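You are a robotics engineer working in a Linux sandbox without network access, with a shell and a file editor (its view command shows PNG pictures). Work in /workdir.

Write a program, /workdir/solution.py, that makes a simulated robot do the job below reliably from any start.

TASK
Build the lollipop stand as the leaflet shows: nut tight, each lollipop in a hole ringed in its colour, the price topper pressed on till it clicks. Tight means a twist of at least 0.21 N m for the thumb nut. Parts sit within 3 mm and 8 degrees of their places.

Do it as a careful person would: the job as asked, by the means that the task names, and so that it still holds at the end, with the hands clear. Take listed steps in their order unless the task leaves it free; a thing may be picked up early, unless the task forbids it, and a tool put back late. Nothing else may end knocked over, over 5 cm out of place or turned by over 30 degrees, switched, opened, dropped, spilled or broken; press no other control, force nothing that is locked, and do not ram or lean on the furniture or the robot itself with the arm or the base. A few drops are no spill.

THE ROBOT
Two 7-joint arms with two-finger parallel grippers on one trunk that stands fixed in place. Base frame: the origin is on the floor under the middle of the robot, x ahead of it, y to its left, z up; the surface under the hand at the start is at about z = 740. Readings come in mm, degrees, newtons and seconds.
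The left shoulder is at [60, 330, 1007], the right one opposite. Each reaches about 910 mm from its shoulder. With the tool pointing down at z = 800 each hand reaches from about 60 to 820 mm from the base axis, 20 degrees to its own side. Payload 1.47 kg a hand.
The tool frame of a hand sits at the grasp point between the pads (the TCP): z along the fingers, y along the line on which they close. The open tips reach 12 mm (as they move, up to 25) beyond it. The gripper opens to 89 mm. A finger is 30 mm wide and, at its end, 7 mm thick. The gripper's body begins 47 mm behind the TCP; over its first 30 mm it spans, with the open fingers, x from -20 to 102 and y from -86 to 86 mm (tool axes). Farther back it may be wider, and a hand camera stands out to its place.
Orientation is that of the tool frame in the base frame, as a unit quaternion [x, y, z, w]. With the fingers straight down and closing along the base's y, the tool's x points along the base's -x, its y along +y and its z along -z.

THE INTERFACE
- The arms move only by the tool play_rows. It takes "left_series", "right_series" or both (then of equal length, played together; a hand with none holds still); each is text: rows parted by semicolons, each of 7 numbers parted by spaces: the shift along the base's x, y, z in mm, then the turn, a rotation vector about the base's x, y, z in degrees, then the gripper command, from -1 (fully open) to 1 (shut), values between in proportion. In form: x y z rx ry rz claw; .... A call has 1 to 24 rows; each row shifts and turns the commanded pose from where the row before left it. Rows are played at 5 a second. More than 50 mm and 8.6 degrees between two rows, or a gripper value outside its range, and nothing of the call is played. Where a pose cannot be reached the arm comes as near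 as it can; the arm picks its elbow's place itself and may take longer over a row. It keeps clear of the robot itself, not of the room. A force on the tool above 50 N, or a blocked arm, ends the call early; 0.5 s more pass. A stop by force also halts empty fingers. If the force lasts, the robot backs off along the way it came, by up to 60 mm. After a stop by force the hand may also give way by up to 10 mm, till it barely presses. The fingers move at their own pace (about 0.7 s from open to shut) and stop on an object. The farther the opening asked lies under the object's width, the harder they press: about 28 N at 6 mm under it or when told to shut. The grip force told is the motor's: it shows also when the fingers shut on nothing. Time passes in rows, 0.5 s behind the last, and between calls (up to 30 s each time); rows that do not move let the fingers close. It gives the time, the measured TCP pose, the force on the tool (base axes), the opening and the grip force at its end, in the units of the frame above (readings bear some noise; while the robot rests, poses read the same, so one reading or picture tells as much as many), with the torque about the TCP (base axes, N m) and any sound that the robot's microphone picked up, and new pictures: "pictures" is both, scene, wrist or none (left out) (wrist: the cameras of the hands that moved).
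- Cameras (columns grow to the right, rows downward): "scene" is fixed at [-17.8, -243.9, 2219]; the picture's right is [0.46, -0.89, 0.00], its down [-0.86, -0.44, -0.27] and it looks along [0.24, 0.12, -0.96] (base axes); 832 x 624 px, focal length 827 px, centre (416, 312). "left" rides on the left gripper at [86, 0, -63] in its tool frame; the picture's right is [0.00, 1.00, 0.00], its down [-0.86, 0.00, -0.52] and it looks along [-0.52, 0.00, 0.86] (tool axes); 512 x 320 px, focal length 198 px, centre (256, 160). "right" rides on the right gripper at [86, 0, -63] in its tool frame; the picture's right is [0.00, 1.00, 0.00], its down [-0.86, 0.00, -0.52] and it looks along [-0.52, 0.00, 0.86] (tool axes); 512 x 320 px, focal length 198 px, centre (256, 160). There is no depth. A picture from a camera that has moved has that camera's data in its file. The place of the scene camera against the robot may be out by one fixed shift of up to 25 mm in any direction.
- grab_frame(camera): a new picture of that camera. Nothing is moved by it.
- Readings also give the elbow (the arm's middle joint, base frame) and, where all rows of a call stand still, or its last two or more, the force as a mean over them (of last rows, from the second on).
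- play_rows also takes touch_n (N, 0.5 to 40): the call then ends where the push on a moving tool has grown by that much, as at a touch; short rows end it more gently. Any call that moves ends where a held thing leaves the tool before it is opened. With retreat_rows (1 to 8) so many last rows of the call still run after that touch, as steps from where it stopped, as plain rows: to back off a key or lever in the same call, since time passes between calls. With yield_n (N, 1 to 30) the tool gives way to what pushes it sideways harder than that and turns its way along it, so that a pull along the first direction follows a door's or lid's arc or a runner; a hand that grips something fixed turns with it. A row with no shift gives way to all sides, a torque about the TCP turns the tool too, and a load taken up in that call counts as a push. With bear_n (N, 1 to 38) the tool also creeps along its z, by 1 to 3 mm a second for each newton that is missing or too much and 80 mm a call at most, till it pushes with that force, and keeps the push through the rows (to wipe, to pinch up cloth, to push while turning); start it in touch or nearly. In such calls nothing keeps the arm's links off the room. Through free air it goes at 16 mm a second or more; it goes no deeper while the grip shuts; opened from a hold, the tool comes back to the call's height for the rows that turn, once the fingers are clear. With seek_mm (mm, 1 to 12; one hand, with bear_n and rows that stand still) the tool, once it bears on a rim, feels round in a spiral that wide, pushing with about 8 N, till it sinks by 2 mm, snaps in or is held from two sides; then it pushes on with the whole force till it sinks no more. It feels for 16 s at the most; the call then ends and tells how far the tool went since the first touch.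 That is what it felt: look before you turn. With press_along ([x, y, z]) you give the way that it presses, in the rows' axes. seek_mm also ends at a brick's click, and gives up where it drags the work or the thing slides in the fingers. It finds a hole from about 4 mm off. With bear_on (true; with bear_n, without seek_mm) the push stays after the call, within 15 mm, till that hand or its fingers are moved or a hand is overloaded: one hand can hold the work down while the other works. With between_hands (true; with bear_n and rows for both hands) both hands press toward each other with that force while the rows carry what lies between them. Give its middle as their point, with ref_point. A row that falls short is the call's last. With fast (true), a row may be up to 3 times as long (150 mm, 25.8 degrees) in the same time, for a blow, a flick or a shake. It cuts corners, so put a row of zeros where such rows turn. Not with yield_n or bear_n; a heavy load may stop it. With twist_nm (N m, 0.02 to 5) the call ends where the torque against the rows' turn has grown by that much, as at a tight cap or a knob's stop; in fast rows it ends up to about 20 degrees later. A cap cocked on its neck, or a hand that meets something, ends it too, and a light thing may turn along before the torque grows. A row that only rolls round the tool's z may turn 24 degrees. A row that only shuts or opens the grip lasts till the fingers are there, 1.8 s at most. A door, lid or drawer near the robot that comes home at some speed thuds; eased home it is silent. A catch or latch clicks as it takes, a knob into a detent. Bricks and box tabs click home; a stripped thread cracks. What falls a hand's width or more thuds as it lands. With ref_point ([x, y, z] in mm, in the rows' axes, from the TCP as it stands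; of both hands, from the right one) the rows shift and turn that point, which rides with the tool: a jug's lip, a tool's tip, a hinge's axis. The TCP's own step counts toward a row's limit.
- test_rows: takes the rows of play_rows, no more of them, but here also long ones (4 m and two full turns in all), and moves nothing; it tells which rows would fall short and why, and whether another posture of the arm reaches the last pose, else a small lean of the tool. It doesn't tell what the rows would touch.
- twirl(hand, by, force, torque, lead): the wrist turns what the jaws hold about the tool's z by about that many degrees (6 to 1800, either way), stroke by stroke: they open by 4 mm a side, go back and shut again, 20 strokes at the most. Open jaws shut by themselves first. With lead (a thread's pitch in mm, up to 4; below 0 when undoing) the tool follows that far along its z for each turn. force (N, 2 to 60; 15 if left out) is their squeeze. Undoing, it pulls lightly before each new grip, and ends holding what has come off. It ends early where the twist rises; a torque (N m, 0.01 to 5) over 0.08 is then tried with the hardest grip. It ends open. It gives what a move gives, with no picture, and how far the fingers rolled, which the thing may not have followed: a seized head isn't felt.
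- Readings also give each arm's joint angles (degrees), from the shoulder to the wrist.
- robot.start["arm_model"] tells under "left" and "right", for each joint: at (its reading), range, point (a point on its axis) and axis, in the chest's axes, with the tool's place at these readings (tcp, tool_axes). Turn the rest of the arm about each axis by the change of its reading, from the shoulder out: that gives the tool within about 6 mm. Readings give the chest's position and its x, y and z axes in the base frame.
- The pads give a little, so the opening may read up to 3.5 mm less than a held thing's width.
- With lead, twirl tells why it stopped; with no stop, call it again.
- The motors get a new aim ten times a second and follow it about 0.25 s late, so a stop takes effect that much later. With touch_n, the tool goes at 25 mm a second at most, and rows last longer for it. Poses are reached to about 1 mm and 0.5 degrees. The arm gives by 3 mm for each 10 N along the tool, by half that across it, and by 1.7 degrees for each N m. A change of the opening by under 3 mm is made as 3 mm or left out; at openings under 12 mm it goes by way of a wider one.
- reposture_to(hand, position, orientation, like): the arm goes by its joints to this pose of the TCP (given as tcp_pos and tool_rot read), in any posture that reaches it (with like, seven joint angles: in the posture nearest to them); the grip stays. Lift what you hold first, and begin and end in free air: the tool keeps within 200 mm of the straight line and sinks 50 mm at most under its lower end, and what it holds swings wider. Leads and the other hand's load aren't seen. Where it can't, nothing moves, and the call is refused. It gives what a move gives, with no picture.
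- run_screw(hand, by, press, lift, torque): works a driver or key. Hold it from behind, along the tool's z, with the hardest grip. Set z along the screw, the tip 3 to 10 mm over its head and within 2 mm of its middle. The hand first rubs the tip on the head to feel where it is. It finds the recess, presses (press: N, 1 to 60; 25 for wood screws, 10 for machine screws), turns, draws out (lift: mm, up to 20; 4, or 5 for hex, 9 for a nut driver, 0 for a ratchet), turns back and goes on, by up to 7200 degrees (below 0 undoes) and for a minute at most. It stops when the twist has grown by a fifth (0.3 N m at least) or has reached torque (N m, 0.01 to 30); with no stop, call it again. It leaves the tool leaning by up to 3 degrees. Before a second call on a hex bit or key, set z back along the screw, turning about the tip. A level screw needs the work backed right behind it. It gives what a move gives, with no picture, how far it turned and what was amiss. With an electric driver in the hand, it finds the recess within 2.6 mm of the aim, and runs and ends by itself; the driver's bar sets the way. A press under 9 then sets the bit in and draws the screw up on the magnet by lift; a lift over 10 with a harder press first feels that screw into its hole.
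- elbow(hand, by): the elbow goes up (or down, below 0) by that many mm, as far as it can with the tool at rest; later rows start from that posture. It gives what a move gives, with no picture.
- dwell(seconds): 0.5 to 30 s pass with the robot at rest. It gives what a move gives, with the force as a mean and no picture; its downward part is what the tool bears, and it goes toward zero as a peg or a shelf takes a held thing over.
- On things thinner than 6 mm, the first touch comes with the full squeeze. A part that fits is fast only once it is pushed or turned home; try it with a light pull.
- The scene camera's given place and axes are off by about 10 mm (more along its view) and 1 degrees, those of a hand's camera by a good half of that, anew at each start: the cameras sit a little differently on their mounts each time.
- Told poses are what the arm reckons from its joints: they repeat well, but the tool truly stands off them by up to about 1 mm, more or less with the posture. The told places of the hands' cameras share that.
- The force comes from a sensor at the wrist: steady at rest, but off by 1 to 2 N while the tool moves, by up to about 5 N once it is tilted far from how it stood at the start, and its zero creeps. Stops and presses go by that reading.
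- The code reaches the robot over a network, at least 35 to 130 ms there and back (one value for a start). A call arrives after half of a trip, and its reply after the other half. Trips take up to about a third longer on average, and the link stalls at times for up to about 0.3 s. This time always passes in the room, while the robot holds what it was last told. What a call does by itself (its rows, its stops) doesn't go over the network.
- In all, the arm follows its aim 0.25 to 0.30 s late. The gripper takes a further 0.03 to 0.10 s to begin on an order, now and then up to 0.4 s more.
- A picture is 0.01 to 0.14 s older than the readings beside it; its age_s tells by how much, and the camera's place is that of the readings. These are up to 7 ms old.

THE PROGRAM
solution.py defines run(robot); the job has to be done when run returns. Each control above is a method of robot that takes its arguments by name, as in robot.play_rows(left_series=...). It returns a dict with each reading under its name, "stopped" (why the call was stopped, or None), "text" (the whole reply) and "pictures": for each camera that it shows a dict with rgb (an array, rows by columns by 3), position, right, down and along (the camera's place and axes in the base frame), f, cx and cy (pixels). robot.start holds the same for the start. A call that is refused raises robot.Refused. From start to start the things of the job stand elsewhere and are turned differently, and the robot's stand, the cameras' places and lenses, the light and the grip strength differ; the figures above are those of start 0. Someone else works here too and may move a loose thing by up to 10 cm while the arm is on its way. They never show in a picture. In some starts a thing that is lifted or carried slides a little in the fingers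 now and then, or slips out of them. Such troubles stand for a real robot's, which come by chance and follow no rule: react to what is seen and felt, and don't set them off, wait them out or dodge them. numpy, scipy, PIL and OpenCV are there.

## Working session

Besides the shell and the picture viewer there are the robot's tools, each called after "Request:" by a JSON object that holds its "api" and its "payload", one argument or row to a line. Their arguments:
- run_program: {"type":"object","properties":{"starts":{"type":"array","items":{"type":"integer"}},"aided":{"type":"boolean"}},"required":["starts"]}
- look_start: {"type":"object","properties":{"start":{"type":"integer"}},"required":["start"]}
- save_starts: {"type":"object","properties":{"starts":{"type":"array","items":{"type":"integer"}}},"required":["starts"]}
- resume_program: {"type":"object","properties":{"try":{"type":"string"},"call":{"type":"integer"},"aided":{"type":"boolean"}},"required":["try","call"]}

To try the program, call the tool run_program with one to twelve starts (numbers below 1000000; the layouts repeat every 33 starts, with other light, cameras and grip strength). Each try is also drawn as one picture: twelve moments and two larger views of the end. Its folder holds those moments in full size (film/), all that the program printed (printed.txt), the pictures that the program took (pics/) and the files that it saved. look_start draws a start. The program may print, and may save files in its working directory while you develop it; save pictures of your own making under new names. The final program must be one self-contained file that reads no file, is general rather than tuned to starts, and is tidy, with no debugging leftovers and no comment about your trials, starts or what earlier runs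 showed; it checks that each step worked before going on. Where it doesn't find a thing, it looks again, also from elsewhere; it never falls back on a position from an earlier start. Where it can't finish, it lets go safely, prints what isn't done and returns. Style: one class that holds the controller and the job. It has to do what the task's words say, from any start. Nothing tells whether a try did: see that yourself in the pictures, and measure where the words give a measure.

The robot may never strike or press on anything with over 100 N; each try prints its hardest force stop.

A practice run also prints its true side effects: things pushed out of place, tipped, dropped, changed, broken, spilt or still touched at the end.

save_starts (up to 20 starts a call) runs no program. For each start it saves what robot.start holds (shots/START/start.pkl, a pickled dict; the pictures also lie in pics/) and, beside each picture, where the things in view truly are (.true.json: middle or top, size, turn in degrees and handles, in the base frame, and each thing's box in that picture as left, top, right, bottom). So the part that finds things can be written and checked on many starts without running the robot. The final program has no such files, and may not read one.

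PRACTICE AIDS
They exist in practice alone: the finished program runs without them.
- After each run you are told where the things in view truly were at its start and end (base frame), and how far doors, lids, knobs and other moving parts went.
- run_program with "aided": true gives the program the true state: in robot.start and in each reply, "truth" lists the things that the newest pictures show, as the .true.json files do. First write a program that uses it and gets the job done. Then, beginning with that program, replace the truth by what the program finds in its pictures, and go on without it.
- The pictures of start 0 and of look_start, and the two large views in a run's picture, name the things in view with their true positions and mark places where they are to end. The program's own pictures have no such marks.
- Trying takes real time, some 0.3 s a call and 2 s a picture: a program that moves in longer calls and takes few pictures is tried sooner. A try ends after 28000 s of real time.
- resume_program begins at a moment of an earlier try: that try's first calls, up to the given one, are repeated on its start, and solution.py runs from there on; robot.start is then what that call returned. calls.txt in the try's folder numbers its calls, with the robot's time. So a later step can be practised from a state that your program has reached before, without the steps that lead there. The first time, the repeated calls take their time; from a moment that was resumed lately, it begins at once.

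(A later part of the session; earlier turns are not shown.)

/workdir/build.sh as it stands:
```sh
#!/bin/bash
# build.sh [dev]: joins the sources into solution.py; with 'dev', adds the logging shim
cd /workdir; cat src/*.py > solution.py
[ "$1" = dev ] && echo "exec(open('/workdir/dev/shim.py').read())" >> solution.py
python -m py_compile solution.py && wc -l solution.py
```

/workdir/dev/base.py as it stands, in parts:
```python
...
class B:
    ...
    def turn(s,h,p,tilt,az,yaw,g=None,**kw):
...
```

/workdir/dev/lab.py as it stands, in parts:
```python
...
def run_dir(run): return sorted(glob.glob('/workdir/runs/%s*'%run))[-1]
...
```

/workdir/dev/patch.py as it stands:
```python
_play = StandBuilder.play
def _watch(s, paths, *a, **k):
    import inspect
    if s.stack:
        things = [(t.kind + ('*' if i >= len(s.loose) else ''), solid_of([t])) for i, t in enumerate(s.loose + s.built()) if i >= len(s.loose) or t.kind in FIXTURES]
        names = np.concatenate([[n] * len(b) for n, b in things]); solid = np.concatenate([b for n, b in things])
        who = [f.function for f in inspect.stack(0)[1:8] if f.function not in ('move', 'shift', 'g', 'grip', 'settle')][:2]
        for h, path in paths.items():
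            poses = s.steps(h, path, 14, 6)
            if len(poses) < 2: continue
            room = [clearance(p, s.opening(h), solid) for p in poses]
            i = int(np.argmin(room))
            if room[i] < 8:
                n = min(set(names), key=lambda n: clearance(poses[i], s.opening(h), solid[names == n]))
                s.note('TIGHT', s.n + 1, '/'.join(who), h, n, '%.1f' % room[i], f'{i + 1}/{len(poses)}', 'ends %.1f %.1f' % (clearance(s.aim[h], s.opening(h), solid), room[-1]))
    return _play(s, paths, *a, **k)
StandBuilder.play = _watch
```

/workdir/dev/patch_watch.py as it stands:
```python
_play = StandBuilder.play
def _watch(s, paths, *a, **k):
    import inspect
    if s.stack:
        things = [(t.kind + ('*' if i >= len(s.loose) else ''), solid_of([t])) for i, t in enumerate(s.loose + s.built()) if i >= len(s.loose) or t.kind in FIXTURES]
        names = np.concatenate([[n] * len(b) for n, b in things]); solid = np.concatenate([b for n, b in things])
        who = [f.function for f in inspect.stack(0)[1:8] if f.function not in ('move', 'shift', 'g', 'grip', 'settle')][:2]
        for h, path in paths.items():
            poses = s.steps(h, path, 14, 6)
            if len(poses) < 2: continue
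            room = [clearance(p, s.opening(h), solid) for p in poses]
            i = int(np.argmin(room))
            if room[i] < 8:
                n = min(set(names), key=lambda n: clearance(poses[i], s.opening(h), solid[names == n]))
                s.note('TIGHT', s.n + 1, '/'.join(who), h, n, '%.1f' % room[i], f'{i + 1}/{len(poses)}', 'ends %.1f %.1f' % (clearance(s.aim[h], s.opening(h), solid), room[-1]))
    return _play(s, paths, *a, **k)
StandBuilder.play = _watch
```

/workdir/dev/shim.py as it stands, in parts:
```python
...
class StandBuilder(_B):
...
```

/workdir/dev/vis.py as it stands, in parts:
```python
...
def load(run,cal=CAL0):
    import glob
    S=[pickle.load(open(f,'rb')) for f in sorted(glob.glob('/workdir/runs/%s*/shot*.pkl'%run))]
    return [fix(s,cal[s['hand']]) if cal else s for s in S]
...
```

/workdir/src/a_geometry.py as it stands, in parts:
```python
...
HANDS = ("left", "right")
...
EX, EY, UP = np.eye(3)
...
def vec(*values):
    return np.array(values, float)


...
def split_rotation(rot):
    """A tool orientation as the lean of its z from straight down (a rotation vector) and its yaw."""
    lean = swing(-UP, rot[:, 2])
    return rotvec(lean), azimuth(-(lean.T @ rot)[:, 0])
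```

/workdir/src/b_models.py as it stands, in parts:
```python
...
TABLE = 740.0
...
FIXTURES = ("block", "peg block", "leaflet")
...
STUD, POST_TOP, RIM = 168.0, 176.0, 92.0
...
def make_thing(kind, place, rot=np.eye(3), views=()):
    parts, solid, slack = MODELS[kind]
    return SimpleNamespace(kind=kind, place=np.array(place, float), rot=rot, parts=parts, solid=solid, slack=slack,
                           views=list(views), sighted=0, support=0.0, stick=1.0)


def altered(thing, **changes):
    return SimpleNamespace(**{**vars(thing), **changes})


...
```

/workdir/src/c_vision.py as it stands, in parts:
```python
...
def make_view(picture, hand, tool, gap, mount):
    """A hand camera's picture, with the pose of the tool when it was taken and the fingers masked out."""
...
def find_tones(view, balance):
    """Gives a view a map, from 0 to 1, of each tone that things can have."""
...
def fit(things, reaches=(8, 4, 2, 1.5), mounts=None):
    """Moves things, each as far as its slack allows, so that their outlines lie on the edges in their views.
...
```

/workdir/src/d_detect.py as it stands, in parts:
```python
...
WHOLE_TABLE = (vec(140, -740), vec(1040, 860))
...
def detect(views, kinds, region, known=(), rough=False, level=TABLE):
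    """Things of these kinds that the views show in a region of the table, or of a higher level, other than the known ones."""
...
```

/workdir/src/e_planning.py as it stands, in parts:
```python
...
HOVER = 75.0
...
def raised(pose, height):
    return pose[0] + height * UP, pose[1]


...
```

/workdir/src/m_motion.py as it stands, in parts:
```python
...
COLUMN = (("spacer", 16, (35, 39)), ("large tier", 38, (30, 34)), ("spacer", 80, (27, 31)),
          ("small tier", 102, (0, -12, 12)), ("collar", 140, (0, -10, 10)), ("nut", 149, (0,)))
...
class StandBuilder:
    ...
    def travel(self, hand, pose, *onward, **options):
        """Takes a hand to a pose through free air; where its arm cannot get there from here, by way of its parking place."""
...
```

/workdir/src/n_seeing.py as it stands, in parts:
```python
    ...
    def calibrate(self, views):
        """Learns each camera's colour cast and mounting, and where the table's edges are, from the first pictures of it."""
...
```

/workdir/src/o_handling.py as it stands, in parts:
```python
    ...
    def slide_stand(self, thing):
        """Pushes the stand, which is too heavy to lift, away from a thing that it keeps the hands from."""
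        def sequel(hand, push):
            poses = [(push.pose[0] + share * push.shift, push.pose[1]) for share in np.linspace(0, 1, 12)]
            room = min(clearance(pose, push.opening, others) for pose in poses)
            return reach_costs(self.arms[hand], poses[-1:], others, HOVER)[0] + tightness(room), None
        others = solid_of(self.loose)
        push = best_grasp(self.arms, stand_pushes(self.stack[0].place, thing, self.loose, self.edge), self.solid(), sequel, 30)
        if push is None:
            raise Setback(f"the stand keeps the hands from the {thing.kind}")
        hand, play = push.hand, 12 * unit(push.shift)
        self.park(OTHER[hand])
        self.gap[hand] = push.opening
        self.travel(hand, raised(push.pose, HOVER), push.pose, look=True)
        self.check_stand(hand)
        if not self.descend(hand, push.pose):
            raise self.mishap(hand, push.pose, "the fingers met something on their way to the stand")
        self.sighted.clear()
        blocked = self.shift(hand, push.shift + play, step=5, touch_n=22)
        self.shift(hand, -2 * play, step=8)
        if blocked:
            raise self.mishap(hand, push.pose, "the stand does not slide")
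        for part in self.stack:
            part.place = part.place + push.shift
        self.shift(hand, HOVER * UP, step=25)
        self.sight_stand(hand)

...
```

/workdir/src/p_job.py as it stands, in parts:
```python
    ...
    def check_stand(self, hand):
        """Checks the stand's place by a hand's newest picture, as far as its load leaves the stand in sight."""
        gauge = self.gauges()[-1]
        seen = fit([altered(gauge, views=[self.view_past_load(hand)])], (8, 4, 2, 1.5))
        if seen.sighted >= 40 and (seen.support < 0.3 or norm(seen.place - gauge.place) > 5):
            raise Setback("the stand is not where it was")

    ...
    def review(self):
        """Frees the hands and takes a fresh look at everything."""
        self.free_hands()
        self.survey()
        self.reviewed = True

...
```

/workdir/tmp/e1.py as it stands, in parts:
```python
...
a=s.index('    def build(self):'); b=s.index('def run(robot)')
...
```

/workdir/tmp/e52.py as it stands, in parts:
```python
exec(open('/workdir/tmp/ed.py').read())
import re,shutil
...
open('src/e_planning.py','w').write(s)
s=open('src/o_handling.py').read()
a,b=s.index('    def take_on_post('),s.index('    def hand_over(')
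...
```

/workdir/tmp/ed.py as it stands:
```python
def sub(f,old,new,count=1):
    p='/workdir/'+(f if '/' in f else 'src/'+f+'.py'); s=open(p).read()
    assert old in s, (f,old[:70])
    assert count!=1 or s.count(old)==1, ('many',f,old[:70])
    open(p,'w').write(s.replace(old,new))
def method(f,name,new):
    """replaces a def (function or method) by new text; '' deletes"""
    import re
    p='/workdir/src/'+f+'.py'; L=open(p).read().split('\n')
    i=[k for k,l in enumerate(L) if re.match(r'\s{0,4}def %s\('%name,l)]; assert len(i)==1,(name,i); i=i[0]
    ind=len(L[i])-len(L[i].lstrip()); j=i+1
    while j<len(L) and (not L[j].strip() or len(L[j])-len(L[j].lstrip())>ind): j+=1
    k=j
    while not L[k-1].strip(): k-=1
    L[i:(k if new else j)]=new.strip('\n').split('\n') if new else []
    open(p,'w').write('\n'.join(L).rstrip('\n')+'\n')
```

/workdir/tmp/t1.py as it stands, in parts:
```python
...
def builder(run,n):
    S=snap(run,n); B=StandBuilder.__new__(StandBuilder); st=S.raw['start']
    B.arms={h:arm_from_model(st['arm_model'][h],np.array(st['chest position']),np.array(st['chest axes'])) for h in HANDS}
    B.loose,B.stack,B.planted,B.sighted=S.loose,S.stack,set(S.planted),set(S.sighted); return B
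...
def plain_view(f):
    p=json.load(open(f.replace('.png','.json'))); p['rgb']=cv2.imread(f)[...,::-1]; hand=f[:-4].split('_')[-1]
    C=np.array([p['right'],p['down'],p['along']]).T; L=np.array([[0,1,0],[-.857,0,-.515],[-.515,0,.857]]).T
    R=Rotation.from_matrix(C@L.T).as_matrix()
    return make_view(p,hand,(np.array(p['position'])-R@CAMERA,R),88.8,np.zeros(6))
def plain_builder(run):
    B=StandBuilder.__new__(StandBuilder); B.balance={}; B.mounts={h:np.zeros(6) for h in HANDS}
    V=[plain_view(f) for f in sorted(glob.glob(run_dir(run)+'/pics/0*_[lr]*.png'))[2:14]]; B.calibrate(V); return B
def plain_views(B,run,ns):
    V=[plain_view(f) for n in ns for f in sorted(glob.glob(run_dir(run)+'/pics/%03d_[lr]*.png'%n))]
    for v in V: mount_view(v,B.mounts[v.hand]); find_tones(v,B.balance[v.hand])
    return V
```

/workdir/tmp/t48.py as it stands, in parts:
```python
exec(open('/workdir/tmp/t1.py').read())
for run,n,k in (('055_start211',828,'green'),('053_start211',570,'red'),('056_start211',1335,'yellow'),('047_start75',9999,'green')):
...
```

View /workdir/runs/059_start230/film.png

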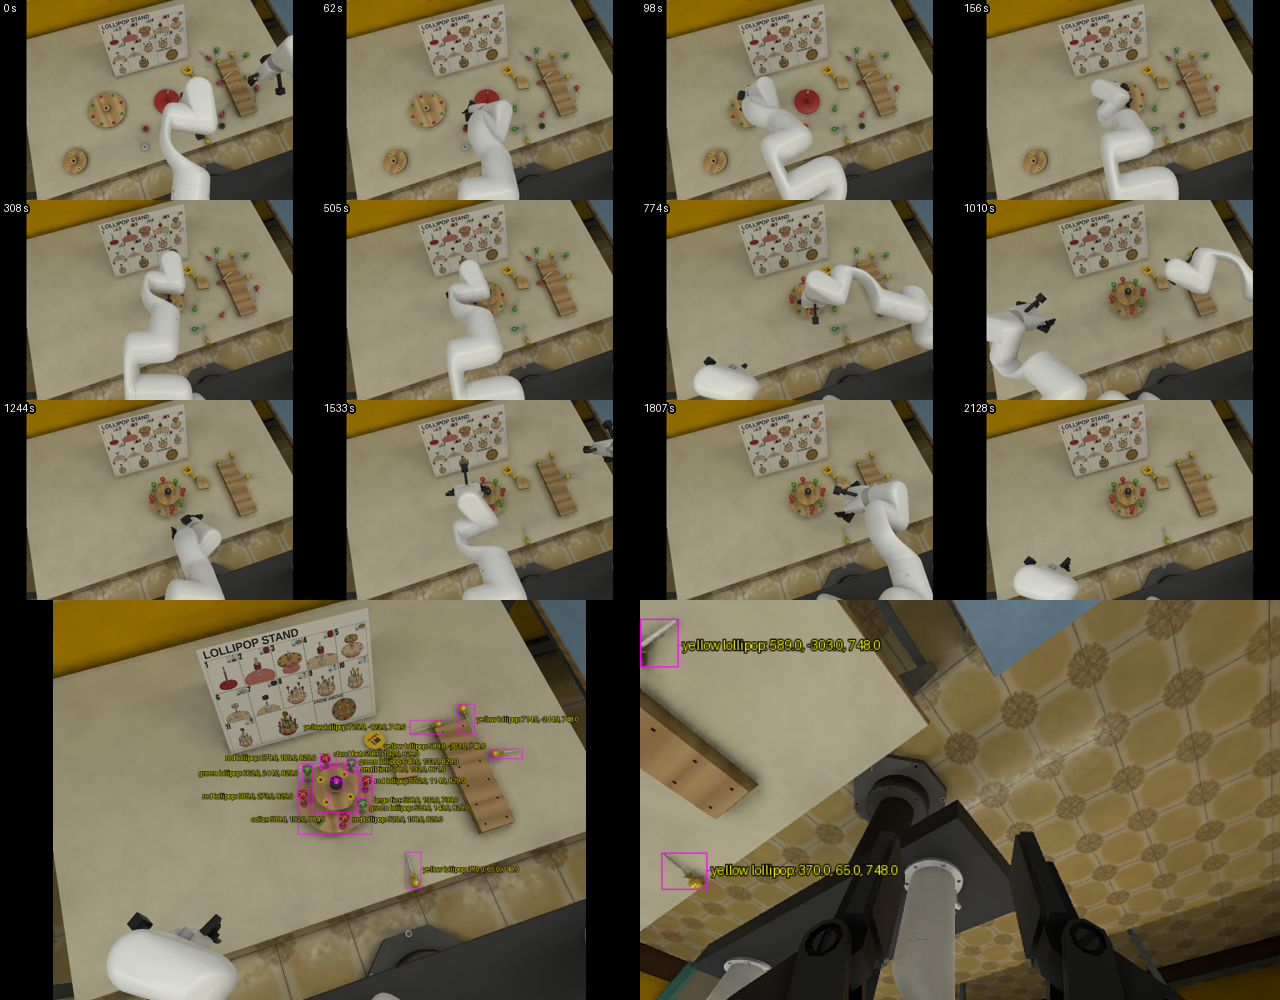

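```bash
cd /workdir && ls runs/059_start230; ls runs/059_start230/pics/*.png | wc -l; tail -75 runs/059_start230/calls.txt | cut -c1-170; ls runs/059_start230/pics/*.png | tail -40 | tr '\n' ' '
```

```text
calls.txt
film
film.png
pics
printed.txt
solution.py
456
918 1958.7 s play_rows
919 1960.7 s play_rows
920 1960.8 s test_rows
921 1964.8 s play_rows
922 1968.1 s play_rows
923 1970.7 s play_rows
924 1972.6 s play_rows
925 1976.7 s play_rows
926 1979.3 s play_rows
927 1981.2 s play_rows
928 1990.5 s play_rows
929 1992.2 s play_rows
930 1994.6 s play_rows
931 1998.3 s play_rows
932 2000.0 s play_rows
933 2001.8 s play_rows
934 2007.8 s play_rows
935 2009.8 s play_rows
936 2012.5 s play_rows
937 2015.3 s play_rows
938 2017.8 s play_rows
939 2019.6 s play_rows
940 2024.2 s elbow
941 2024.3 s test_rows
942 2026.5 s play_rows
943 2027.8 s elbow
944 2028.7 s elbow
945 2028.8 s test_rows
946 2031.7 s play_rows
947 2033.1 s elbow
948 2033.2 s test_rows
949 2035.4 s play_rows
950 2035.5 s test_rows
951 2036.9 s play_rows
952 2037.0 s test_rows
953 2039.2 s play_rows
954 2039.6 s test_rows
955 2040.1 s test_rows
956 2045.5 s play_rows
957 2048.9 s play_rows
958 2049.1 s test_rows
959 2049.2 s test_rows
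960 2049.4 s test_rows
961 2054.8 s play_rows
962 2054.9 s test_rows
963 2057.3 s play_rows
964 2057.4 s test_rows
965 2060.6 s play_rows
966 2060.7 s test_rows
967 2063.8 s play_rows
968 2063.9 s test_rows
969 2069.2 s play_rows
970 2069.2 s test_rows
971 2071.1 s play_rows
972 2071.2 s test_rows
973 2073.8 s play_rows
974 2073.9 s test_rows
975 2075.9 s play_rows
976 2076.1 s test_rows
977 2081.5 s play_rows
978 2084.9 s play_rows
979 2085.1 s test_rows
980 2085.2 s test_rows
981 2090.7 s play_rows
982 2093.9 s play_rows
983 2094.0 s test_rows
984 2098.6 s play_rows
985 2100.1 s elbow
986 2114.2 s test_rows
987 2119.2 s play_rows
988 2120.1 s play_rows
989 2120.9 s play_rows
990 2123.5 s play_rows
991 2123.6 s test_rows
992 2127.7 s play_rows
runs/059_start230/pics/954_left.png runs/059_start230/pics/959_right.png runs/059_start230/pics/961_right.png runs/059_start230/pics/963_right.png runs/059_start230/pics/965_right.png runs/059_start230/pics/968_right.png runs/059_start230/pics/972_right.png runs/059_start230/pics/977_right.png runs/059_start230/pics/983_left.png runs/059_start230/pics/983_right.png runs/059_start230/pics/984_left.png runs/059_start230/pics/984_right.png runs/059_start230/pics/985_left.png runs/059_start230/pics/985_right.png runs/059_start230/pics/986_left.png runs/059_start230/pics/986_right.png runs/059_start230/pics/987_left.png runs/059_start230/pics/987_right.png runs/059_start230/pics/988_left.png runs/059_start230/pics/988_right.png runs/059_start230/pics/989_left.png runs/059_start230/pics/989_right.png runs/059_start230/pics/990_left.png runs/059_start230/pics/990_right.png runs/059_start230/pics/991_left.png runs/059_start230/pics/991_right.png runs/059_start230/pics/992_left.png runs/059_start230/pics/992_right.png runs/059_start230/pics/993_left.png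 runs/059_start230/pics/993_right.png runs/059_start230/pics/994_left.png runs/059_start230/pics/994_right.png runs/059_start230/pics/995_left.png runs/059_start230/pics/995_right.png runs/059_start230/pics/997_left.png runs/059_start230/pics/997_right.png runs/059_start230/pics/998_left.png runs/059_start230/pics/998_right.png runs/059_start230/pics/999_left.png runs/059_start230/pics/999_right.png 
```

```bash
cd /workdir && python - <<'E'
import glob,cv2,numpy as np,os
fs=sorted(glob.glob('runs/059_start230/pics/*.png'),key=lambda f:int(os.path.basename(f).split('_')[0]))[-14:]
print([os.path.basename(f) for f in fs])
ims=[cv2.imread(f) for f in fs[-12:]]
for im,f in zip(ims,fs[-12:]): cv2.putText(im,os.path.basename(f),(5,20),0,0.6,(255,255,255),2)
cv2.imwrite('tmp/a.png',np.vstack([np.hstack(ims[i:i+3]) for i in range(0,12,3)]))
E
```

```text
['1001_right.png', '1008_left.png', '1011_left.png', '1013_left.png', '1015_left.png', '1019_left.png', '1027_left.png', '1031_right.png', '1033_right.png', '1035_right.png', '1037_right.png', '1040_right.png', '1044_right.png', '1050_right.png']
```

View /workdir/tmp/a.png

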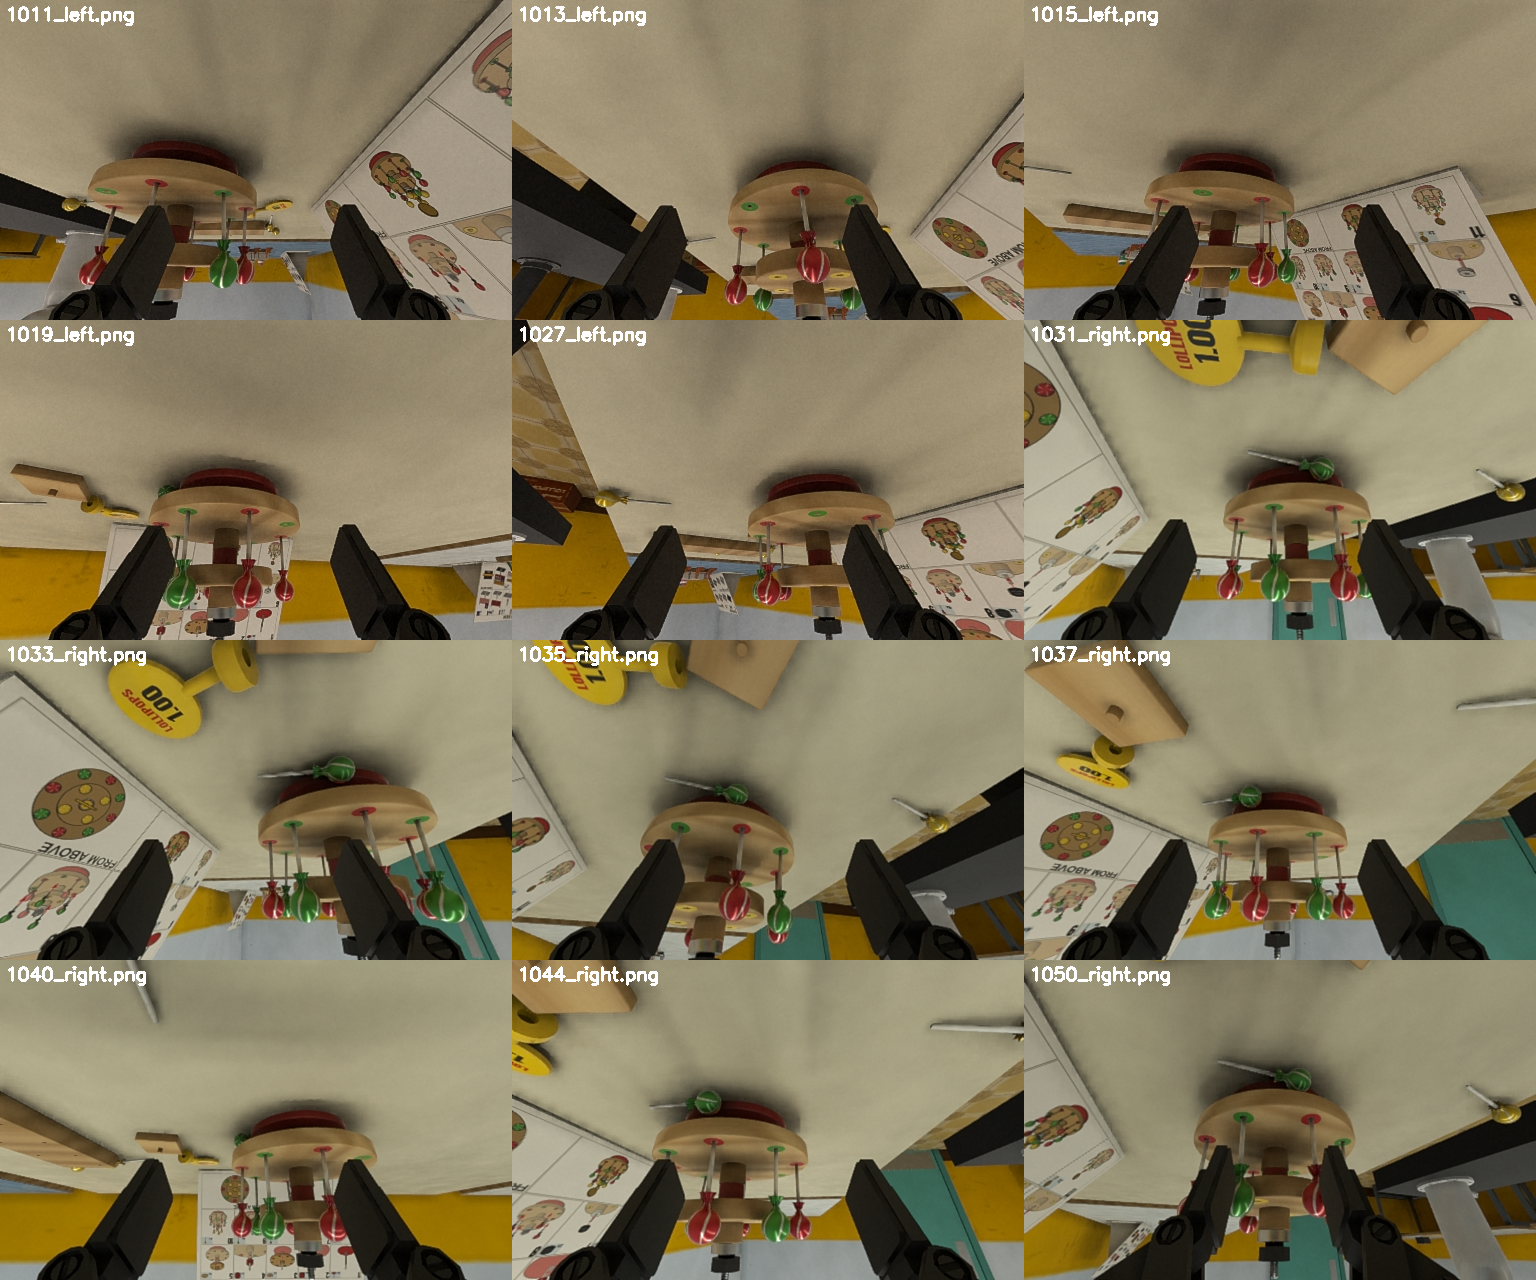

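```bash
cd /workdir && cat src/c_vision.py && sed -n 1,199p src/b_models.py | grep -n "tier" 
```

```text
# ---------------------------------------------------------------- pictures

def ramp(value, low, high):
    return np.clip((value - low) / (high - low), 0, 1)


def log_colours(rgb):
    """Redness, yellowness and brightness of each pixel, on log scales."""
    red, green, blue = np.log(cv2.GaussianBlur(rgb.astype(np.float32), (0, 0), 0.6) + 6).transpose(2, 0, 1)
    return np.dstack([red - green, green - blue, (red + green + blue) / 3])


def make_view(picture, hand, tool, gap, mount):
    """A hand camera's picture, with the pose of the tool when it was taken and the fingers masked out."""
    told = Rotation.from_matrix(np.array([picture["right"], picture["down"], picture["along"]]).T).as_matrix()
    view = SimpleNamespace(hand=hand, tool=tool, told=(np.array(picture["position"]), told), f=picture["f"],
                           centre=vec(picture["cx"], picture["cy"]) - 0.5, rgb=np.array(picture["rgb"], np.uint8),
                           clear=np.full(picture["rgb"].shape[:2], 255, np.uint8))
    mount_view(view, mount)
    margin = 0.7 if mount.any() else 3.0
    for low, high in gripper_boxes(gap)[:FINGER_BOXES]:
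        paint_out(view.clear, view, tool[0] + box_corners(low - margin, high + margin) @ tool[1].T)
    return view


def paint_out(layer, view, points, border=1):
    """Sets a picture layer to zero over the hull of some points."""
    points = points[(points - view.place) @ view.rot[:, 2] > 15]
    if len(points) > 2:
        hull = cv2.convexHull(np.round(project(view, points)).astype(np.int32))
        cv2.fillConvexPoly(layer, hull, 0)
        cv2.polylines(layer, [hull], True, 0, border)


def behind(view, things):
    """The view without what these things hide."""
    clear = view.clear.copy()
    for thing in things:
        for _, points, _ in outline(view, thing):
            paint_out(clear, view, points, 5)
    return altered(view, clear=clear)


def in_frame(view, place, rot):
    """The view with its camera's pose given in another frame."""
    return altered(view, place=(view.place - place) @ rot, rot=rot.T @ view.rot)


def mount_view(view, mount):
    """Corrects a view's camera pose by a mounting error: a shift and a turn in the camera's axes."""
    place, rot = view.told
    view.place, view.rot = place + rot @ mount[:3], rot @ turn(mount[3:])


def table_colour(views):
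    """The table's redness and yellowness as one camera sees it."""
    points = grid_points(vec(380, -550), vec(680, 650), 8, TABLE)
    colours = [255 * sample(log_colours(v.rgb), project(v, points))[visible(v, points)] for v in views]
    return np.median(np.concatenate(colours), 0)[:2]


def find_tones(view, balance):
    """Gives a view a map, from 0 to 1, of each tone that things can have."""
    colours = log_colours(view.rgb)
    a, b = colours[..., 0] - np.float32(balance[0]), colours[..., 1] - np.float32(balance[1])
    plain = 1 - ramp(np.hypot(a, b), 0.045, 0.1)
    lit = colours[..., 2][(plain > 0.9) & (colours[..., 2] > 4.3)]
    light = colours[..., 2] - np.float32(np.median(lit) if len(lit) > 3000 else 4.9)
    grey = 1 - ramp(np.abs(a), 0.15, 0.3)
    red, yellow = ramp(a - np.maximum(b, 0), 0.15, 0.45), ramp(b - a, 0.17, 0.5) * ramp(a, -0.12, -0.02)
    dark = ramp(-light, 0.55, 0.95)
    shade = np.clip(cv2.medianBlur(np.uint8(40 * colours[..., 2]), 17) / 40 - colours[..., 2], 0, 0.4)
    wood, table = ramp(a, 0.04, 0.11) * ramp(b, 0.04, 0.13) * (1 - red) * (1 - yellow), plain * (1 - dark)
    tones = {
        "red": red, "yellow": yellow, "green": ramp(-a, 0.05, 0.35) * ramp(b, -0.05, 0.1),
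        "wood": wood, "table": table, "ground": np.maximum(wood, table),
        "pale": np.maximum(ramp(-b, 0.02, 0.08), ramp(light, 0.3, 0.45)) * grey * (1 - dark),
        "black": dark * grey * (1 - ramp(b, 0.1, 0.3)), "dark": dark,
        "stick": 1 - ramp(b + np.maximum(a, 0) - shade, 0.0, 0.35),
        "white": ramp(np.clip(light, -0.5, 0.5) - 3 * np.clip(b, -0.2, 0.3) - 2 * np.clip(np.abs(a), 0.1, 0.3), -1, 1),
    }
    view.tones = {tone: np.uint8(255 * level + 0.5) for tone, level in tones.items()}


def project(view, points):
    local = (points - view.place) @ view.rot
    return view.centre + view.f * np.clip(local[..., :2] / np.maximum(local[..., 2:], 1e-3), -50, 50)


def sample(layer, pixels):
    """A picture layer's values at pixels, as shares of 255; zero outside the picture."""
    shape = pixels.shape[:-1]
    count = int(np.prod(shape))
    padded = np.zeros((count // 1024 + 1, 1024, 2), np.float32)
    padded.reshape(-1, 2)[:count] = pixels.reshape(-1, 2)
    values = cv2.remap(layer, padded, None, cv2.INTER_LINEAR)
    return values.reshape(-1, *layer.shape[2:])[:count].reshape(*shape, *layer.shape[2:]) / np.float32(255)


def visible(view, points):
    return sample(view.clear, project(view, points)) > 0.99


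def grid_points(low, high, step, z):
    x, y = np.meshgrid(np.arange(low[0], high[0], step), np.arange(low[1], high[1], step), indexing="ij")
    return np.dstack([x, y, np.full_like(x, z)])


def shown(views, tone, points):
    """How much of a tone the views show at points, as a mean over the views that have them in sight."""
    total, count = np.zeros(points.shape[:-1], np.float32), 0.0
    for view in views:
        pixels = project(view, points)
        clear = sample(view.clear, pixels)
        total, count = total + clear * sample(view.tones[tone], pixels), count + clear
    return np.float32(total / np.maximum(count, 0.7))


# ---------------------------------------------------------- fitting models

def outline(view, thing):
    """Each part of a thing with its outline in a view: points on it, and the way out of it at each."""
    eye = (view.place - thing.place) @ thing.rot
    for part in thing.parts:
        points, along, face, other = part.edges(eye)
        sight = points - eye
        rim = (np.sum(sight * face, 1) < 0) != (np.sum(sight * other, 1) < 0)
        out = np.cross(along[rim], sight[rim])
        out *= np.sign(np.sum(out * (face + other)[rim], 1))[:, None]
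        yield part, thing.place + points[rim] @ thing.rot.T, out @ thing.rot.T


def find_edges(view, tone, points, out, reach):
    """Looks across an outline, up to reach mm each way, for where a tone ends.

    Gives the offsets in pixels, which of them count, and the pixels' change for a shift of each point."""
    local, normal = (points - view.place) @ view.rot, unit((out @ view.rot)[:, :2])
    scale = view.f / local[:, 2]
    span = np.clip(reach * scale, 1.5, 14)[:, None]
    offsets = np.arange(-np.ceil(span.max()) - 3, np.ceil(span.max()) + 3.1, 0.5)
    pixels = project(view, points)[:, None] + offsets[:, None] * normal[:, None]
    colours, clear = sample(view.rgb, pixels), sample(view.clear, pixels)
    step = norm(colours[:, 7:-5] - colours[:, 5:-7])
    gate = clear[:, :-12] * clear[:, 12:]
    if tone:
        level = sample(view.tones[tone], pixels)
        gate = gate * (level[:, 1:-11] + level[:, 3:-9] - level[:, 9:-3] - level[:, 11:-1]) / 2
    offsets = offsets[6:-6]
    merit = np.sqrt(step) * np.clip(gate, 0, 0.8) ** 2 * np.maximum(1 - 0.6 * (offsets / span) ** 2, 0)
    row, rough = np.arange(len(points)), merit.argmax(1)
    best = (step * (1 - (offsets - offsets[rough, None]) ** 2 / 9))[:, 1:-1].argmax(1) + 1
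    before, peak, after = (step[row, best + k] for k in (-1, 0, 1))
    fine = np.clip((after - before) / np.maximum(2 * (2 * peak - before - after), 1e-5), -1, 1)
    slope = np.c_[normal, -np.sum(normal * local[:, :2], 1) / local[:, 2]] * scale[:, None]
    return offsets[best] + 0.5 * fine, (gate[row, rough] > 0.3) & (peak > 0.016), slope


def edge_rows(thing, reach):
    """For each part and view of a thing: the edges' offsets, and their change with the thing's and the camera's pose."""
    for view in thing.views:
        if not visible(view, thing.place + thing.solid[::len(thing.solid) // 12 + 1, :3] @ thing.rot.T).any():
            continue
        for part, points, out in outline(view, thing):
            seen = visible(view, points)
            if seen.sum() >= 3:
                offset, good, slope = find_edges(view, part.tone, points[seen], out[seen], reach)
                points, pull = points[seen], slope @ view.rot.T
                by_thing = np.c_[pull, np.radians(np.cross(points - thing.place, pull))]
                by_mount = -np.c_[slope, np.radians(np.cross((points - view.place) @ view.rot, slope))]
                yield view.hand, offset, good * part.trust, norm(slope), by_thing, by_mount


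def fit(things, reaches=(8, 4, 2, 1.5), mounts=None):
    """Moves things, each as far as its slack allows, so that their outlines lie on the edges in their views.

    With mounts, the cameras' mounting errors are fitted as well. Each thing is given its support:
    the share of its outline in sight that lies on an edge."""
    count = len(things)
    stiff = np.concatenate([t.slack for t in things] + [MOUNT_SLACK] * len(HANDS)) ** -2.0
    moved = np.zeros((count + len(HANDS), 6))
    if mounts is not None:
        moved[count:] = [mounts[h] for h in HANDS]
    for reach in reaches:
        blocks = [np.zeros((0, moved.size + 4))]
        for k, thing in enumerate(things):
            for hand, offset, trust, scale, by_thing, by_mount in edge_rows(thing, reach):
                rows = np.zeros((len(offset), *moved.shape))
                rows[:, k], rows[:, count + HANDS.index(hand)] = by_thing, by_mount * (mounts is not None)
                blocks.append(np.c_[np.full(len(offset), k), offset, trust, scale, rows.reshape(len(offset), -1)])
        table = np.concatenate(blocks)
        (owners, offsets, trusts, scales), rows = table[:, :4].T, table[:, 4:]
        change = np.zeros(moved.size)
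        for spread in np.geomspace(1, 0.25, 5):
            weight = trusts / (1 + ((offsets - rows @ change) / np.maximum(0.5, spread * reach * scales)) ** 2) ** 2
            change = np.linalg.solve(rows.T * weight @ rows + np.diag(stiff), rows.T * weight @ offsets - stiff * moved.ravel())
        close = (trusts > 0) & (np.abs(offsets - rows @ change) < np.maximum(0.9, 0.9 * scales))
        moved += change.reshape(-1, 6)
        for k, (thing, (shift, spin)) in enumerate(zip(things, change.reshape(-1, 2, 3))):
            thing.place, thing.rot = thing.place + shift, turn(spin) @ thing.rot
            thing.sighted = np.sum(owners == k)
            thing.support = close[owners == k].sum() / max(thing.sighted, 15)
        if mounts is not None:
            mounts.update(zip(HANDS, moved[count:].copy()))
            for view in (v for t in things for v in t.views):
                mount_view(view, mounts[view.hand])
    return things[0]
102:RINGS = {"large tier": [(COLOURS[k % 2], 80 * heading(45.0 * k) + 16 * UP) for k in range(8)],
103:         "small tier": [("yellow", 42 * heading(45.0 + 90 * k) + 16 * UP) for k in range(4)]}
114:def tier(name, radius, height):
129:    "large tier": tier("large tier", RIM, 42),
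130:    "small tier": tier("small tier", 56, 38),
```

```bash
cd /workdir && cat > tmp/t49.py <<'E'
exec(open('/workdir/tmp/t1.py').read())
run='059_start230'
B=plain_builder(run)
v=plain_views(B,run,[1050])[0]; print(v.tool[0],split_rotation(v.tool[1]),v.place)
f=run_dir(run)+'/pics/1050_right.png'
p=json.load(open(f.replace('.png','.json'))); p['rgb']=cv2.imread(f)[...,::-1]
v=make_view(p,'right',v.tool,50,B.mounts['right']); find_tones(v,B.balance['right'])
for kind,seat,yaw in (('large tier',38,176),('small tier',102,175)):
    g=make_thing(kind,vec(598,192,TABLE+seat),turn(yaw*UP))
    s=fit([altered(g,views=[v])],(8,4,2,1.5)); print(kind,s.sighted,s.support,s.place-g.place)
E
python tmp/t49.py
```

```text
[639.46  74.8  876.19] (array([23.56,  8.91,  0.  ]), np.float64(110.66222362050782)) [670.99 -15.62 896.39]
large tier 170 0.6 [-1.62  4.24  0.01]
small tier 116 0.19827586206896552 [-3.7   7.36  0.  ]
```

```bash
cd /workdir && python - <<'E'
exec(open('/workdir/tmp/ed.py').read())
sub('o_handling','''        self.travel(hand, raised(push.pose, HOVER), push.pose, look=True)
        self.check_stand(hand)
''','''        self.travel(hand, raised(push.pose, HOVER), push.pose)
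''')
E
python - <<'E'
import glob,os,json
fs=sorted(glob.glob('/workdir/runs/059_start230/pics/*.png'),key=lambda f:int(os.path.basename(f).split('_')[0]))
print(' '.join(os.path.basename(f)[:-4].replace('_left','l').replace('_right','r') for f in fs if 480<int(os.path.basename(f).split('_')[0])<680))
print(open(fs[200].replace('.png','.json')).read())
E
sed -n 500,580p runs/059_start230/calls.txt | awk '{printf "%s:%s%s ", $1,$2,substr($4,1,1)}'
```

```text
482l 487r 499l 499r 510l 511l 518l 523r 539r 553r 553l 554r 554l 555r 555l 556l 556r 558l 558r 559r 559l 560r 560l 561l 561r 562l 562r 563l 563r 564r 564l 565r 565l 566r 566l 567l 567r 568r 568l 569r 569l 570r 570l 571l 571r 576l 580l 582l 584l 588l 594l 598r 600r 602r 604r 607r 612r 617r 623r 623l 624l 624r 625l 625r 626l 626r 627l 627r 628r 628l 629r 629l 631r 631l 632l 632r 633r 633l 634r 634l 635l 635r 636l 636r 637l 637r 638l 638r 639l 639r 640l 640r 641r 641l 648l 651l 654l 656l 660l 667l 671l 675r 677r 679r
{"position": [484.3, 447.5, 864.2], "right": [0.7654, 0.6435, -0.0039], "down": [0.3121, -0.3659, 0.8767], "along": [0.5628, -0.6723, -0.481], "f": 197.5, "cx": 256.0, "cy": 160.0, "age_s": 0.029}
500:992.0p 501:993.0p 502:994.1e 503:994.3t 504:997.6p 505:1000.8p 506:1003.5p 507:1005.5p 508:1009.6p 509:1011.6p 510:1014.3p 511:1024.4p 512:1026.2p 513:1027.9p 514:1030.8p 515:1033.2p 516:1034.9p 517:1041.8p 518:1044.5p 519:1046.4p 520:1049.2p 521:1051.0p 522:1052.8p 523:1056.8t 524:1059.7p 525:1060.6e 526:1060.7t 527:1063.5p 528:1064.5e 529:1064.6t 530:1067.7p 531:1067.8t 532:1069.4p 533:1069.5t 534:1071.7p 535:1072.3t 536:1072.7t 537:1078.2p 538:1081.6p 539:1082.8e 540:1082.9t 541:1083.1t 542:1083.2t 543:1088.6p 544:1092.2p 545:1092.4t 546:1095.4p 547:1095.6t 548:1099.8p 549:1099.9t 550:1102.5p 551:1102.7t 552:1104.5p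 553:1104.6t 554:1106.6p 555:1106.8t 556:1112.2p 557:1115.6p 558:1115.8t 559:1115.9t 560:1121.4p 561:1124.7p 562:1124.8t 563:1128.6p 564:1129.8e 565:1144.5t 566:1148.9p 567:1149.7p 568:1150.5p 569:1152.4p 570:1152.6t 571:1156.4p 572:1160.4p 573:1162.4p 574:1164.5p 575:1168.5p 576:1170.5p 577:1172.4p 578:1181.3p 579:1183.8p 580:1185.5p 
```

Request:
{"api": "save_starts", "payload": {
  "starts": [230]
}}

```text
shots/230: start.pkl, pics/000_scene.true.json, pics/000_right.true.json, pics/000_left.true.json
```

```bash
cd /workdir && ln -sfn pics runs/059_start230/v && cat > tmp/mksnap.py <<'E'
exec(open('/workdir/tmp/t1.py').read())
import pickle
def slim(t): return {k: v for k, v in vars(t).items() if k in ('kind', 'place', 'rot', 'width', 'support', 'stick')}
def mksnap(run,start,n,foot,yaws):
    st=pickle.load(open(f'/workdir/shots/{start}/start.pkl','rb'))
    B=StandBuilder.__new__(StandBuilder); B.balance={}; B.mounts={h:np.zeros(6) for h in HANDS}
    fs=sorted(glob.glob(run_dir(run)+'/pics/0*_[lr]*.png'))[2:14]; V=[plain_view(f) for f in fs]
    for v,f in zip(V,fs):
        p=json.load(open(f.replace('.png','.json')))
        v.rec=dict(file=f,n=0,hand=v.hand,tool=v.tool,gap=88.8,pic={k:p[k] for k in ('position','right','down','along','f','cx','cy')})
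    B.calibrate(V)
    stack=[make_thing('foot',vec(*foot,TABLE),turn(yaws['foot']*UP))]+[make_thing(k,vec(*foot,TABLE+s),turn(yaws.get(k,0)*UP)) for k,s,_ in COLUMN]
    loose=detect(V,FIXTURES,WHOLE_TABLE)
    plain=dict(mounts=B.mounts,balance=B.balance,edge=B.edge,sides=B.sides,tight=True)
    pickle.dump(dict(n=n,start={k:st[k] for k in ('arm_model','chest position','chest axes')},plain=plain,loose=[slim(t) for t in loose],stack=[slim(t) for t in stack],
        planted={},held=dict.fromkeys(HANDS),references=[(slim(t),[v.rec for v in t.views]) for t in B.references]),open(run_dir(run)+f'/snap{n:04d}.pkl','wb'))
    print(B.mounts,B.edge,B.sides,[(t.kind,t.place) for t in loose])
E
python - <<'E'
exec(open('/workdir/tmp/mksnap.py').read())
mksnap('059_start230',230,504,(598,192),{'foot':86,'large tier':176,'small tier':175})
E
cp dev/patch_watch.py dev/patch.py && cat >> dev/patch.py <<'E'
_build = StandBuilder.build
def _b2(s):
    s.review(); _build(s)
StandBuilder.build = _b2
E
echo "059_start230 504" > dev/resume.txt; ./build.sh dev
```

```text
{'left': array([ 2.24,  0.54,  1.77,  0.29, -0.36,  0.38]), 'right': array([ 2.42,  4.78,  7.52,  0.03,  0.25, -0.09])} 325.0 [-520.  900.] [('block', array([ 554.45, -185.11,  740.01])), ('peg block', array([632.41, -22.28, 740.  ])), ('leaflet', array([817.39, 204.18, 740.  ]))]
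2367 solution.py
```

Request:
{"api": "resume_program", "payload": {
  "try": "059_start230",
  "call": 504
}}

```text
start 230: the program ran to its end; ended at 1867 s after 480 calls; force stops 0; side effects: none; picture: runs/061_start230/film.png
truly, at the start (base frame, mm): stand foot middle [598.0, 192.0, 828.0], turned 86.0 degrees; large tier middle [650.0, 502.0, 761.0], turned -170.0 degrees; small tier middle [447.0, 713.0, 759.0], turned 151.0 degrees; spacer middle [491.0, 343.0, 751.0], turned 60.0 degrees; spacer middle [470.0, 247.0, 751.0], turned -172.0 degrees; collar middle [407.0, 373.0, 744.0], turned -84.0 degrees; red lollipop middle [457.0, -78.0, 748.0], turned -144.0 degrees; red lollipop middle [490.0, -275.0, 748.0], turned 63.0 degrees; red lollipop middle [793.0, -100.0, 748.0], turned -66.0 degrees; red lollipop middle [619.0, -137.0, 768.0], turned -163.0 degrees; green lollipop middle [416.0, 77.0, 748.0], turned -176.0 degrees; green lollipop middle [772.0, -162.0, 748.0], turned 62.0 degrees; green lollipop middle [710.0, -292.0, 748.0], turned 16.0 degrees; green lollipop middle [536.0, 51.0, 748.0], turned -127.0 degrees; yellow lollipop middle [370.0, 65.0, 748.0], turned -97.0 degrees; yellow lollipop middle [715.0, -245.0, 748.0], turned 91.0 degrees
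truly, at the end (base frame, mm): large tier middle [576.0, 263.0, 799.0], turned 175.0 degrees; small tier middle [576.0, 263.0, 861.0], turned 175.0 degrees; collar middle [576.0, 263.0, 884.0], turned -86.0 degrees; red lollipop middle [652.0, 260.0, 829.0], turned 86.0 degrees; red lollipop middle [583.0, 346.0, 829.0], turned 175.0 degrees; red lollipop middle [499.0, 273.0, 829.0], turned 175.0 degrees; red lollipop middle [566.0, 180.0, 829.0], turned 0.0 degrees; green lollipop middle [525.0, 321.0, 829.0], turned 74.0 degrees; green lollipop middle [510.0, 212.0, 829.0], turned -67.0 degrees; green lollipop middle [636.0, 311.0, 829.0], turned 131.0 degrees; green lollipop middle [627.0, 198.0, 829.0], turned 58.0 degrees; yellow lollipop middle [546.0, 294.0, 893.0], turned -170.0 degrees; yellow lollipop middle [604.0, 234.0, 893.0], turned -22.0 degrees; yellow lollipop middle [539.0, 236.0, 893.0], turned -17.0 degrees; yellow lollipop middle [603.0, 291.0, 893.0], turned -177.0 degrees; thumb nut middle [575.0, 263.0, 896.0], turned 90.0 degrees
[705 plant] Setback: the yellow has slipped out of the left hand.
[744 plant] Setback: the yellow has slipped out of the left hand.
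The stand is built.
calls 984 t 1867.1 cpu 99 stack 8 planted 12 tight True
```

```bash
cd /workdir && W=170 ./lg 061_start230 0 640 '#|!!|=>|touch_n=22|TIGHT|green' | head -50; cat tmp/ends.py tmp/t10.py
```

```text
# free_hands @504
# survey @506
 => survey missing [] planted 7 
 green[601.5 112.1 752.5] az9 el-7 s0.66 st0.40 cpu19.2
# plant green @563
## relocate green[601.5 112.1 752.5] az9 el-7 s0.66 (left,right) @563
### slide_stand green[601.5 112.1 752.5] az9 el-7 s0.66 @563
TIGHT 568 slide_stand/relocate right red* -12.5 5/7 ends 11.2 -12.5
 568 1160.7 r19 touch_n=22 r [612.5,157.7,799.6] g50.8 F[5.1,-7.4,1.3] 
TIGHT 569 slide_stand/relocate right red* -12.5 1/2 ends -12.5 -12.5
#### sight_stand right @570
 => sight_stand foot[575.4 263. 740. ] yaw86.0 s0.00 (large tier[575.4 263. 778. ] yaw175.4 s0.00,small tier[575.4 263. 842. ] yaw174.9 s0.00) [ 1.2 3.6 7.6 -0.1 0.4 -0.1
 => slide_stand [] cpu1.8
 => relocate [] cpu14.1
## sight_stand left @582
 => sight_stand foot[575.3 263.6 740. ] yaw86.0 s0.00 (large tier[575.3 263.6 778. ] yaw175.5 s0.00,small tier[575.3 263.6 842. ] yaw175.0 s0.00) [ 2.7 -0.5 1.9 0.2 -0.4 
## pick green[601.5 112.1 752.5] az9 el-7 s0.66 grasp(right [643.8 117.3 768.6] lean[7.8 1.2 0. ] yaw-172 o26 w4.0 c4.4) @594
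 => pick ['green[-41.2 0. 15.1] az0 el8 s0.75'] cpu0.4
## hand_over right 0 pose([ 0. 0. -15.] lean[0. 0. 0.] yaw8) @606
 => hand_over ['green[ 0. 0. 15.] az0 el90 s0.75'] cpu1.0
## aim_stick left [523.5 324.6 794. ] [[-0.5 0.9 0. ]
 => aim_stick hole [523.5 324.6 794. ] tip [ -4.7 -0.1 101. ] head [-0.6 -0. 18.6] cpu0.1
# free_hands @629
# survey @635
import glob,cv2,numpy as np,json,sys,re
feet={78:(569,62),79:(593,-77),81:(497,-27),82:(521,18),83:(431,122),85:(499,187),86:(408,-49),87:(419,107),88:(504,85),89:(438,183),90:(553,66),94:(418,129)}
ims=[]
for s,(x,y) in feet.items():
    d=f'/workdir/runs/034_start{s}'
    best=None
    for f in sorted(glob.glob(d+'/pics/*_[lr]*.png'),key=lambda f:int(f.split('/')[-1].split('_')[0]))[-12:]:
        p=json.load(open(f.replace('.png','.json'))); R=np.array([p['right'],p['down'],p['along']])
        l=R@(np.array([x,y,890])-p['position'])
        if l[2]<150: continue
        c=np.array([p['cx'],p['cy']])+p['f']*l[:2]/l[2]; r=p['f']*125/l[2]
        sc=-max(abs(c[0]-256)+r-256,0)-max(abs(c[1]-140)+r-140,0)-abs(l[2]-260)/20
        if best is None or sc>best[0]: best=(sc,f,c,r)
    _,f,c,r=best; k=190/r
    im=cv2.warpAffine(cv2.imread(f),np.array([[k,0,190-k*c[0]],[0,k,190-k*c[1]]]),(380,380),flags=cv2.INTER_CUBIC)
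    cv2.putText(im,str(s),(5,22),0,0.8,(255,255,255),2); ims.append(im)
cv2.imwrite('/workdir/tmp/a.png',np.vstack([np.hstack(ims[i:i+4]) for i in (0,4,8)]))
exec(open('/workdir/tmp/t1.py').read())
feet={93:(569,110),92:(394,3),80:(488,81),91:(508,79),69:(597,-23),77:(434,199)}
for s,(x,y) in feet.items():
    run=f'032_start{s}'; B=plain_builder(run)
    ns=sorted({int(f.split('/')[-1].split('_')[0]) for f in glob.glob(run_dir(run)+'/pics/*_[lr]*.png')})[-6:]
    V=plain_views(B,run,ns)
    fits=[fit([altered(make_thing('topper',vec(x,y,TABLE+STUD+3),turn(a*UP),V),slack=vec(30,30,30,5,5,30))],(10,7,5,3,2)) for a in range(0,180,20)]
    t=max(fits,key=lambda t:t.support)
    print(s,'socket off seat',(t.place-vec(x,y,TABLE+STUD)).round(1),'tilt %.1f'%np.degrees(np.arccos(t.rot[2,2])),'support %.2f'%t.support)
```

```bash
cd /workdir && cp dev/patch_watch.py dev/patch.py && cat > tmp/judge.py <<'E'
# judge.py RUNNO "start:x,y ..." : end views sheet + topper seat
exec(open('/workdir/tmp/t1.py').read())
import sys
feet={int(a.split(':')[0]):tuple(map(float,a.split(':')[1].split(','))) for a in sys.argv[2].split()}
ims=[]
for s,(x,y) in feet.items():
    run=f'{sys.argv[1]}_start{s}'; d=run_dir(run); B=plain_builder(run)
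    ns=sorted({int(f.split('/')[-1].split('_')[0]) for f in glob.glob(d+'/pics/*_[lr]*.png')})[-6:]
    V=plain_views(B,run,ns)
    fits=[fit([altered(make_thing('topper',vec(x,y,TABLE+STUD+3),turn(a*UP),V),slack=vec(30,30,30,5,5,30))],(10,7,5,3,2)) for a in range(0,180,20)]
    t=max(fits,key=lambda t:t.support)
    print(s,'socket off seat',(t.place-vec(x,y,TABLE+STUD)).round(1),'tilt %.1f'%np.degrees(np.arccos(t.rot[2,2])),'support %.2f'%t.support,flush=True)
    best=None
    for f in sorted(glob.glob(d+'/pics/*_[lr]*.png'),key=lambda f:int(f.split('/')[-1].split('_')[0]))[-12:]:
        p=json.load(open(f.replace('.png','.json'))); R=np.array([p['right'],p['down'],p['along']])
        l=R@(np.array([x,y,890])-p['position'])
        if l[2]<150: continue
        c=np.array([p['cx'],p['cy']])+p['f']*l[:2]/l[2]; r=p['f']*125/l[2]
        sc=-max(abs(c[0]-256)+r-256,0)-max(abs(c[1]-140)+r-140,0)-abs(l[2]-260)/20
        if best is None or sc>best[0]: best=(sc,f,c,r)
    _,f,c,r=best; k=190/r
    im=cv2.warpAffine(cv2.imread(f),np.array([[k,0,190-k*c[0]],[0,k,190-k*c[1]]]),(380,380),flags=cv2.INTER_CUBIC)
    cv2.putText(im,str(s),(5,22),0,0.8,(255,255,255),2); ims.append(im)
while len(ims)%4: ims.append(ims[0]*0)
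cv2.imwrite('/workdir/tmp/a.png',np.vstack([np.hstack(ims[i:i+4]) for i in range(0,len(ims),4)]))
E
python tmp/judge.py 059 "219:419,106 220:504,85 221:505,153 222:553,66 223:507,79 224:394,3 225:569,112 226:418,129 227:521,117 228:455,46 229:530,203"
```

```text
219 socket off seat [ 0.5  0.7 -2.4] tilt 1.1 support 0.51
220 socket off seat [ 1.2 -0.3 -2.7] tilt 0.6 support 0.50
221 socket off seat [ 0.5  1.  -2.6] tilt 1.1 support 0.42
222 socket off seat [-0.6  0.  -3. ] tilt 0.2 support 0.45
223 socket off seat [ 1.2  0.2 -2.8] tilt 0.4 support 0.45
224 socket off seat [ 0.8  0.3 -2.3] tilt 1.0 support 0.53
225 socket off seat [ 1.7  1.4 -1.6] tilt 0.7 support 0.44
226 socket off seat [ 0.   0.3 -3.1] tilt 0.5 support 0.51
227 socket off seat [ 0.9  0.3 -2.5] tilt 0.3 support 0.42
228 socket off seat [-0.2 -0.6 -2.5] tilt 0.4 support 0.48
229 socket off seat [ 0.4 -0.9 -1.6] tilt 0.6 support 0.47
```

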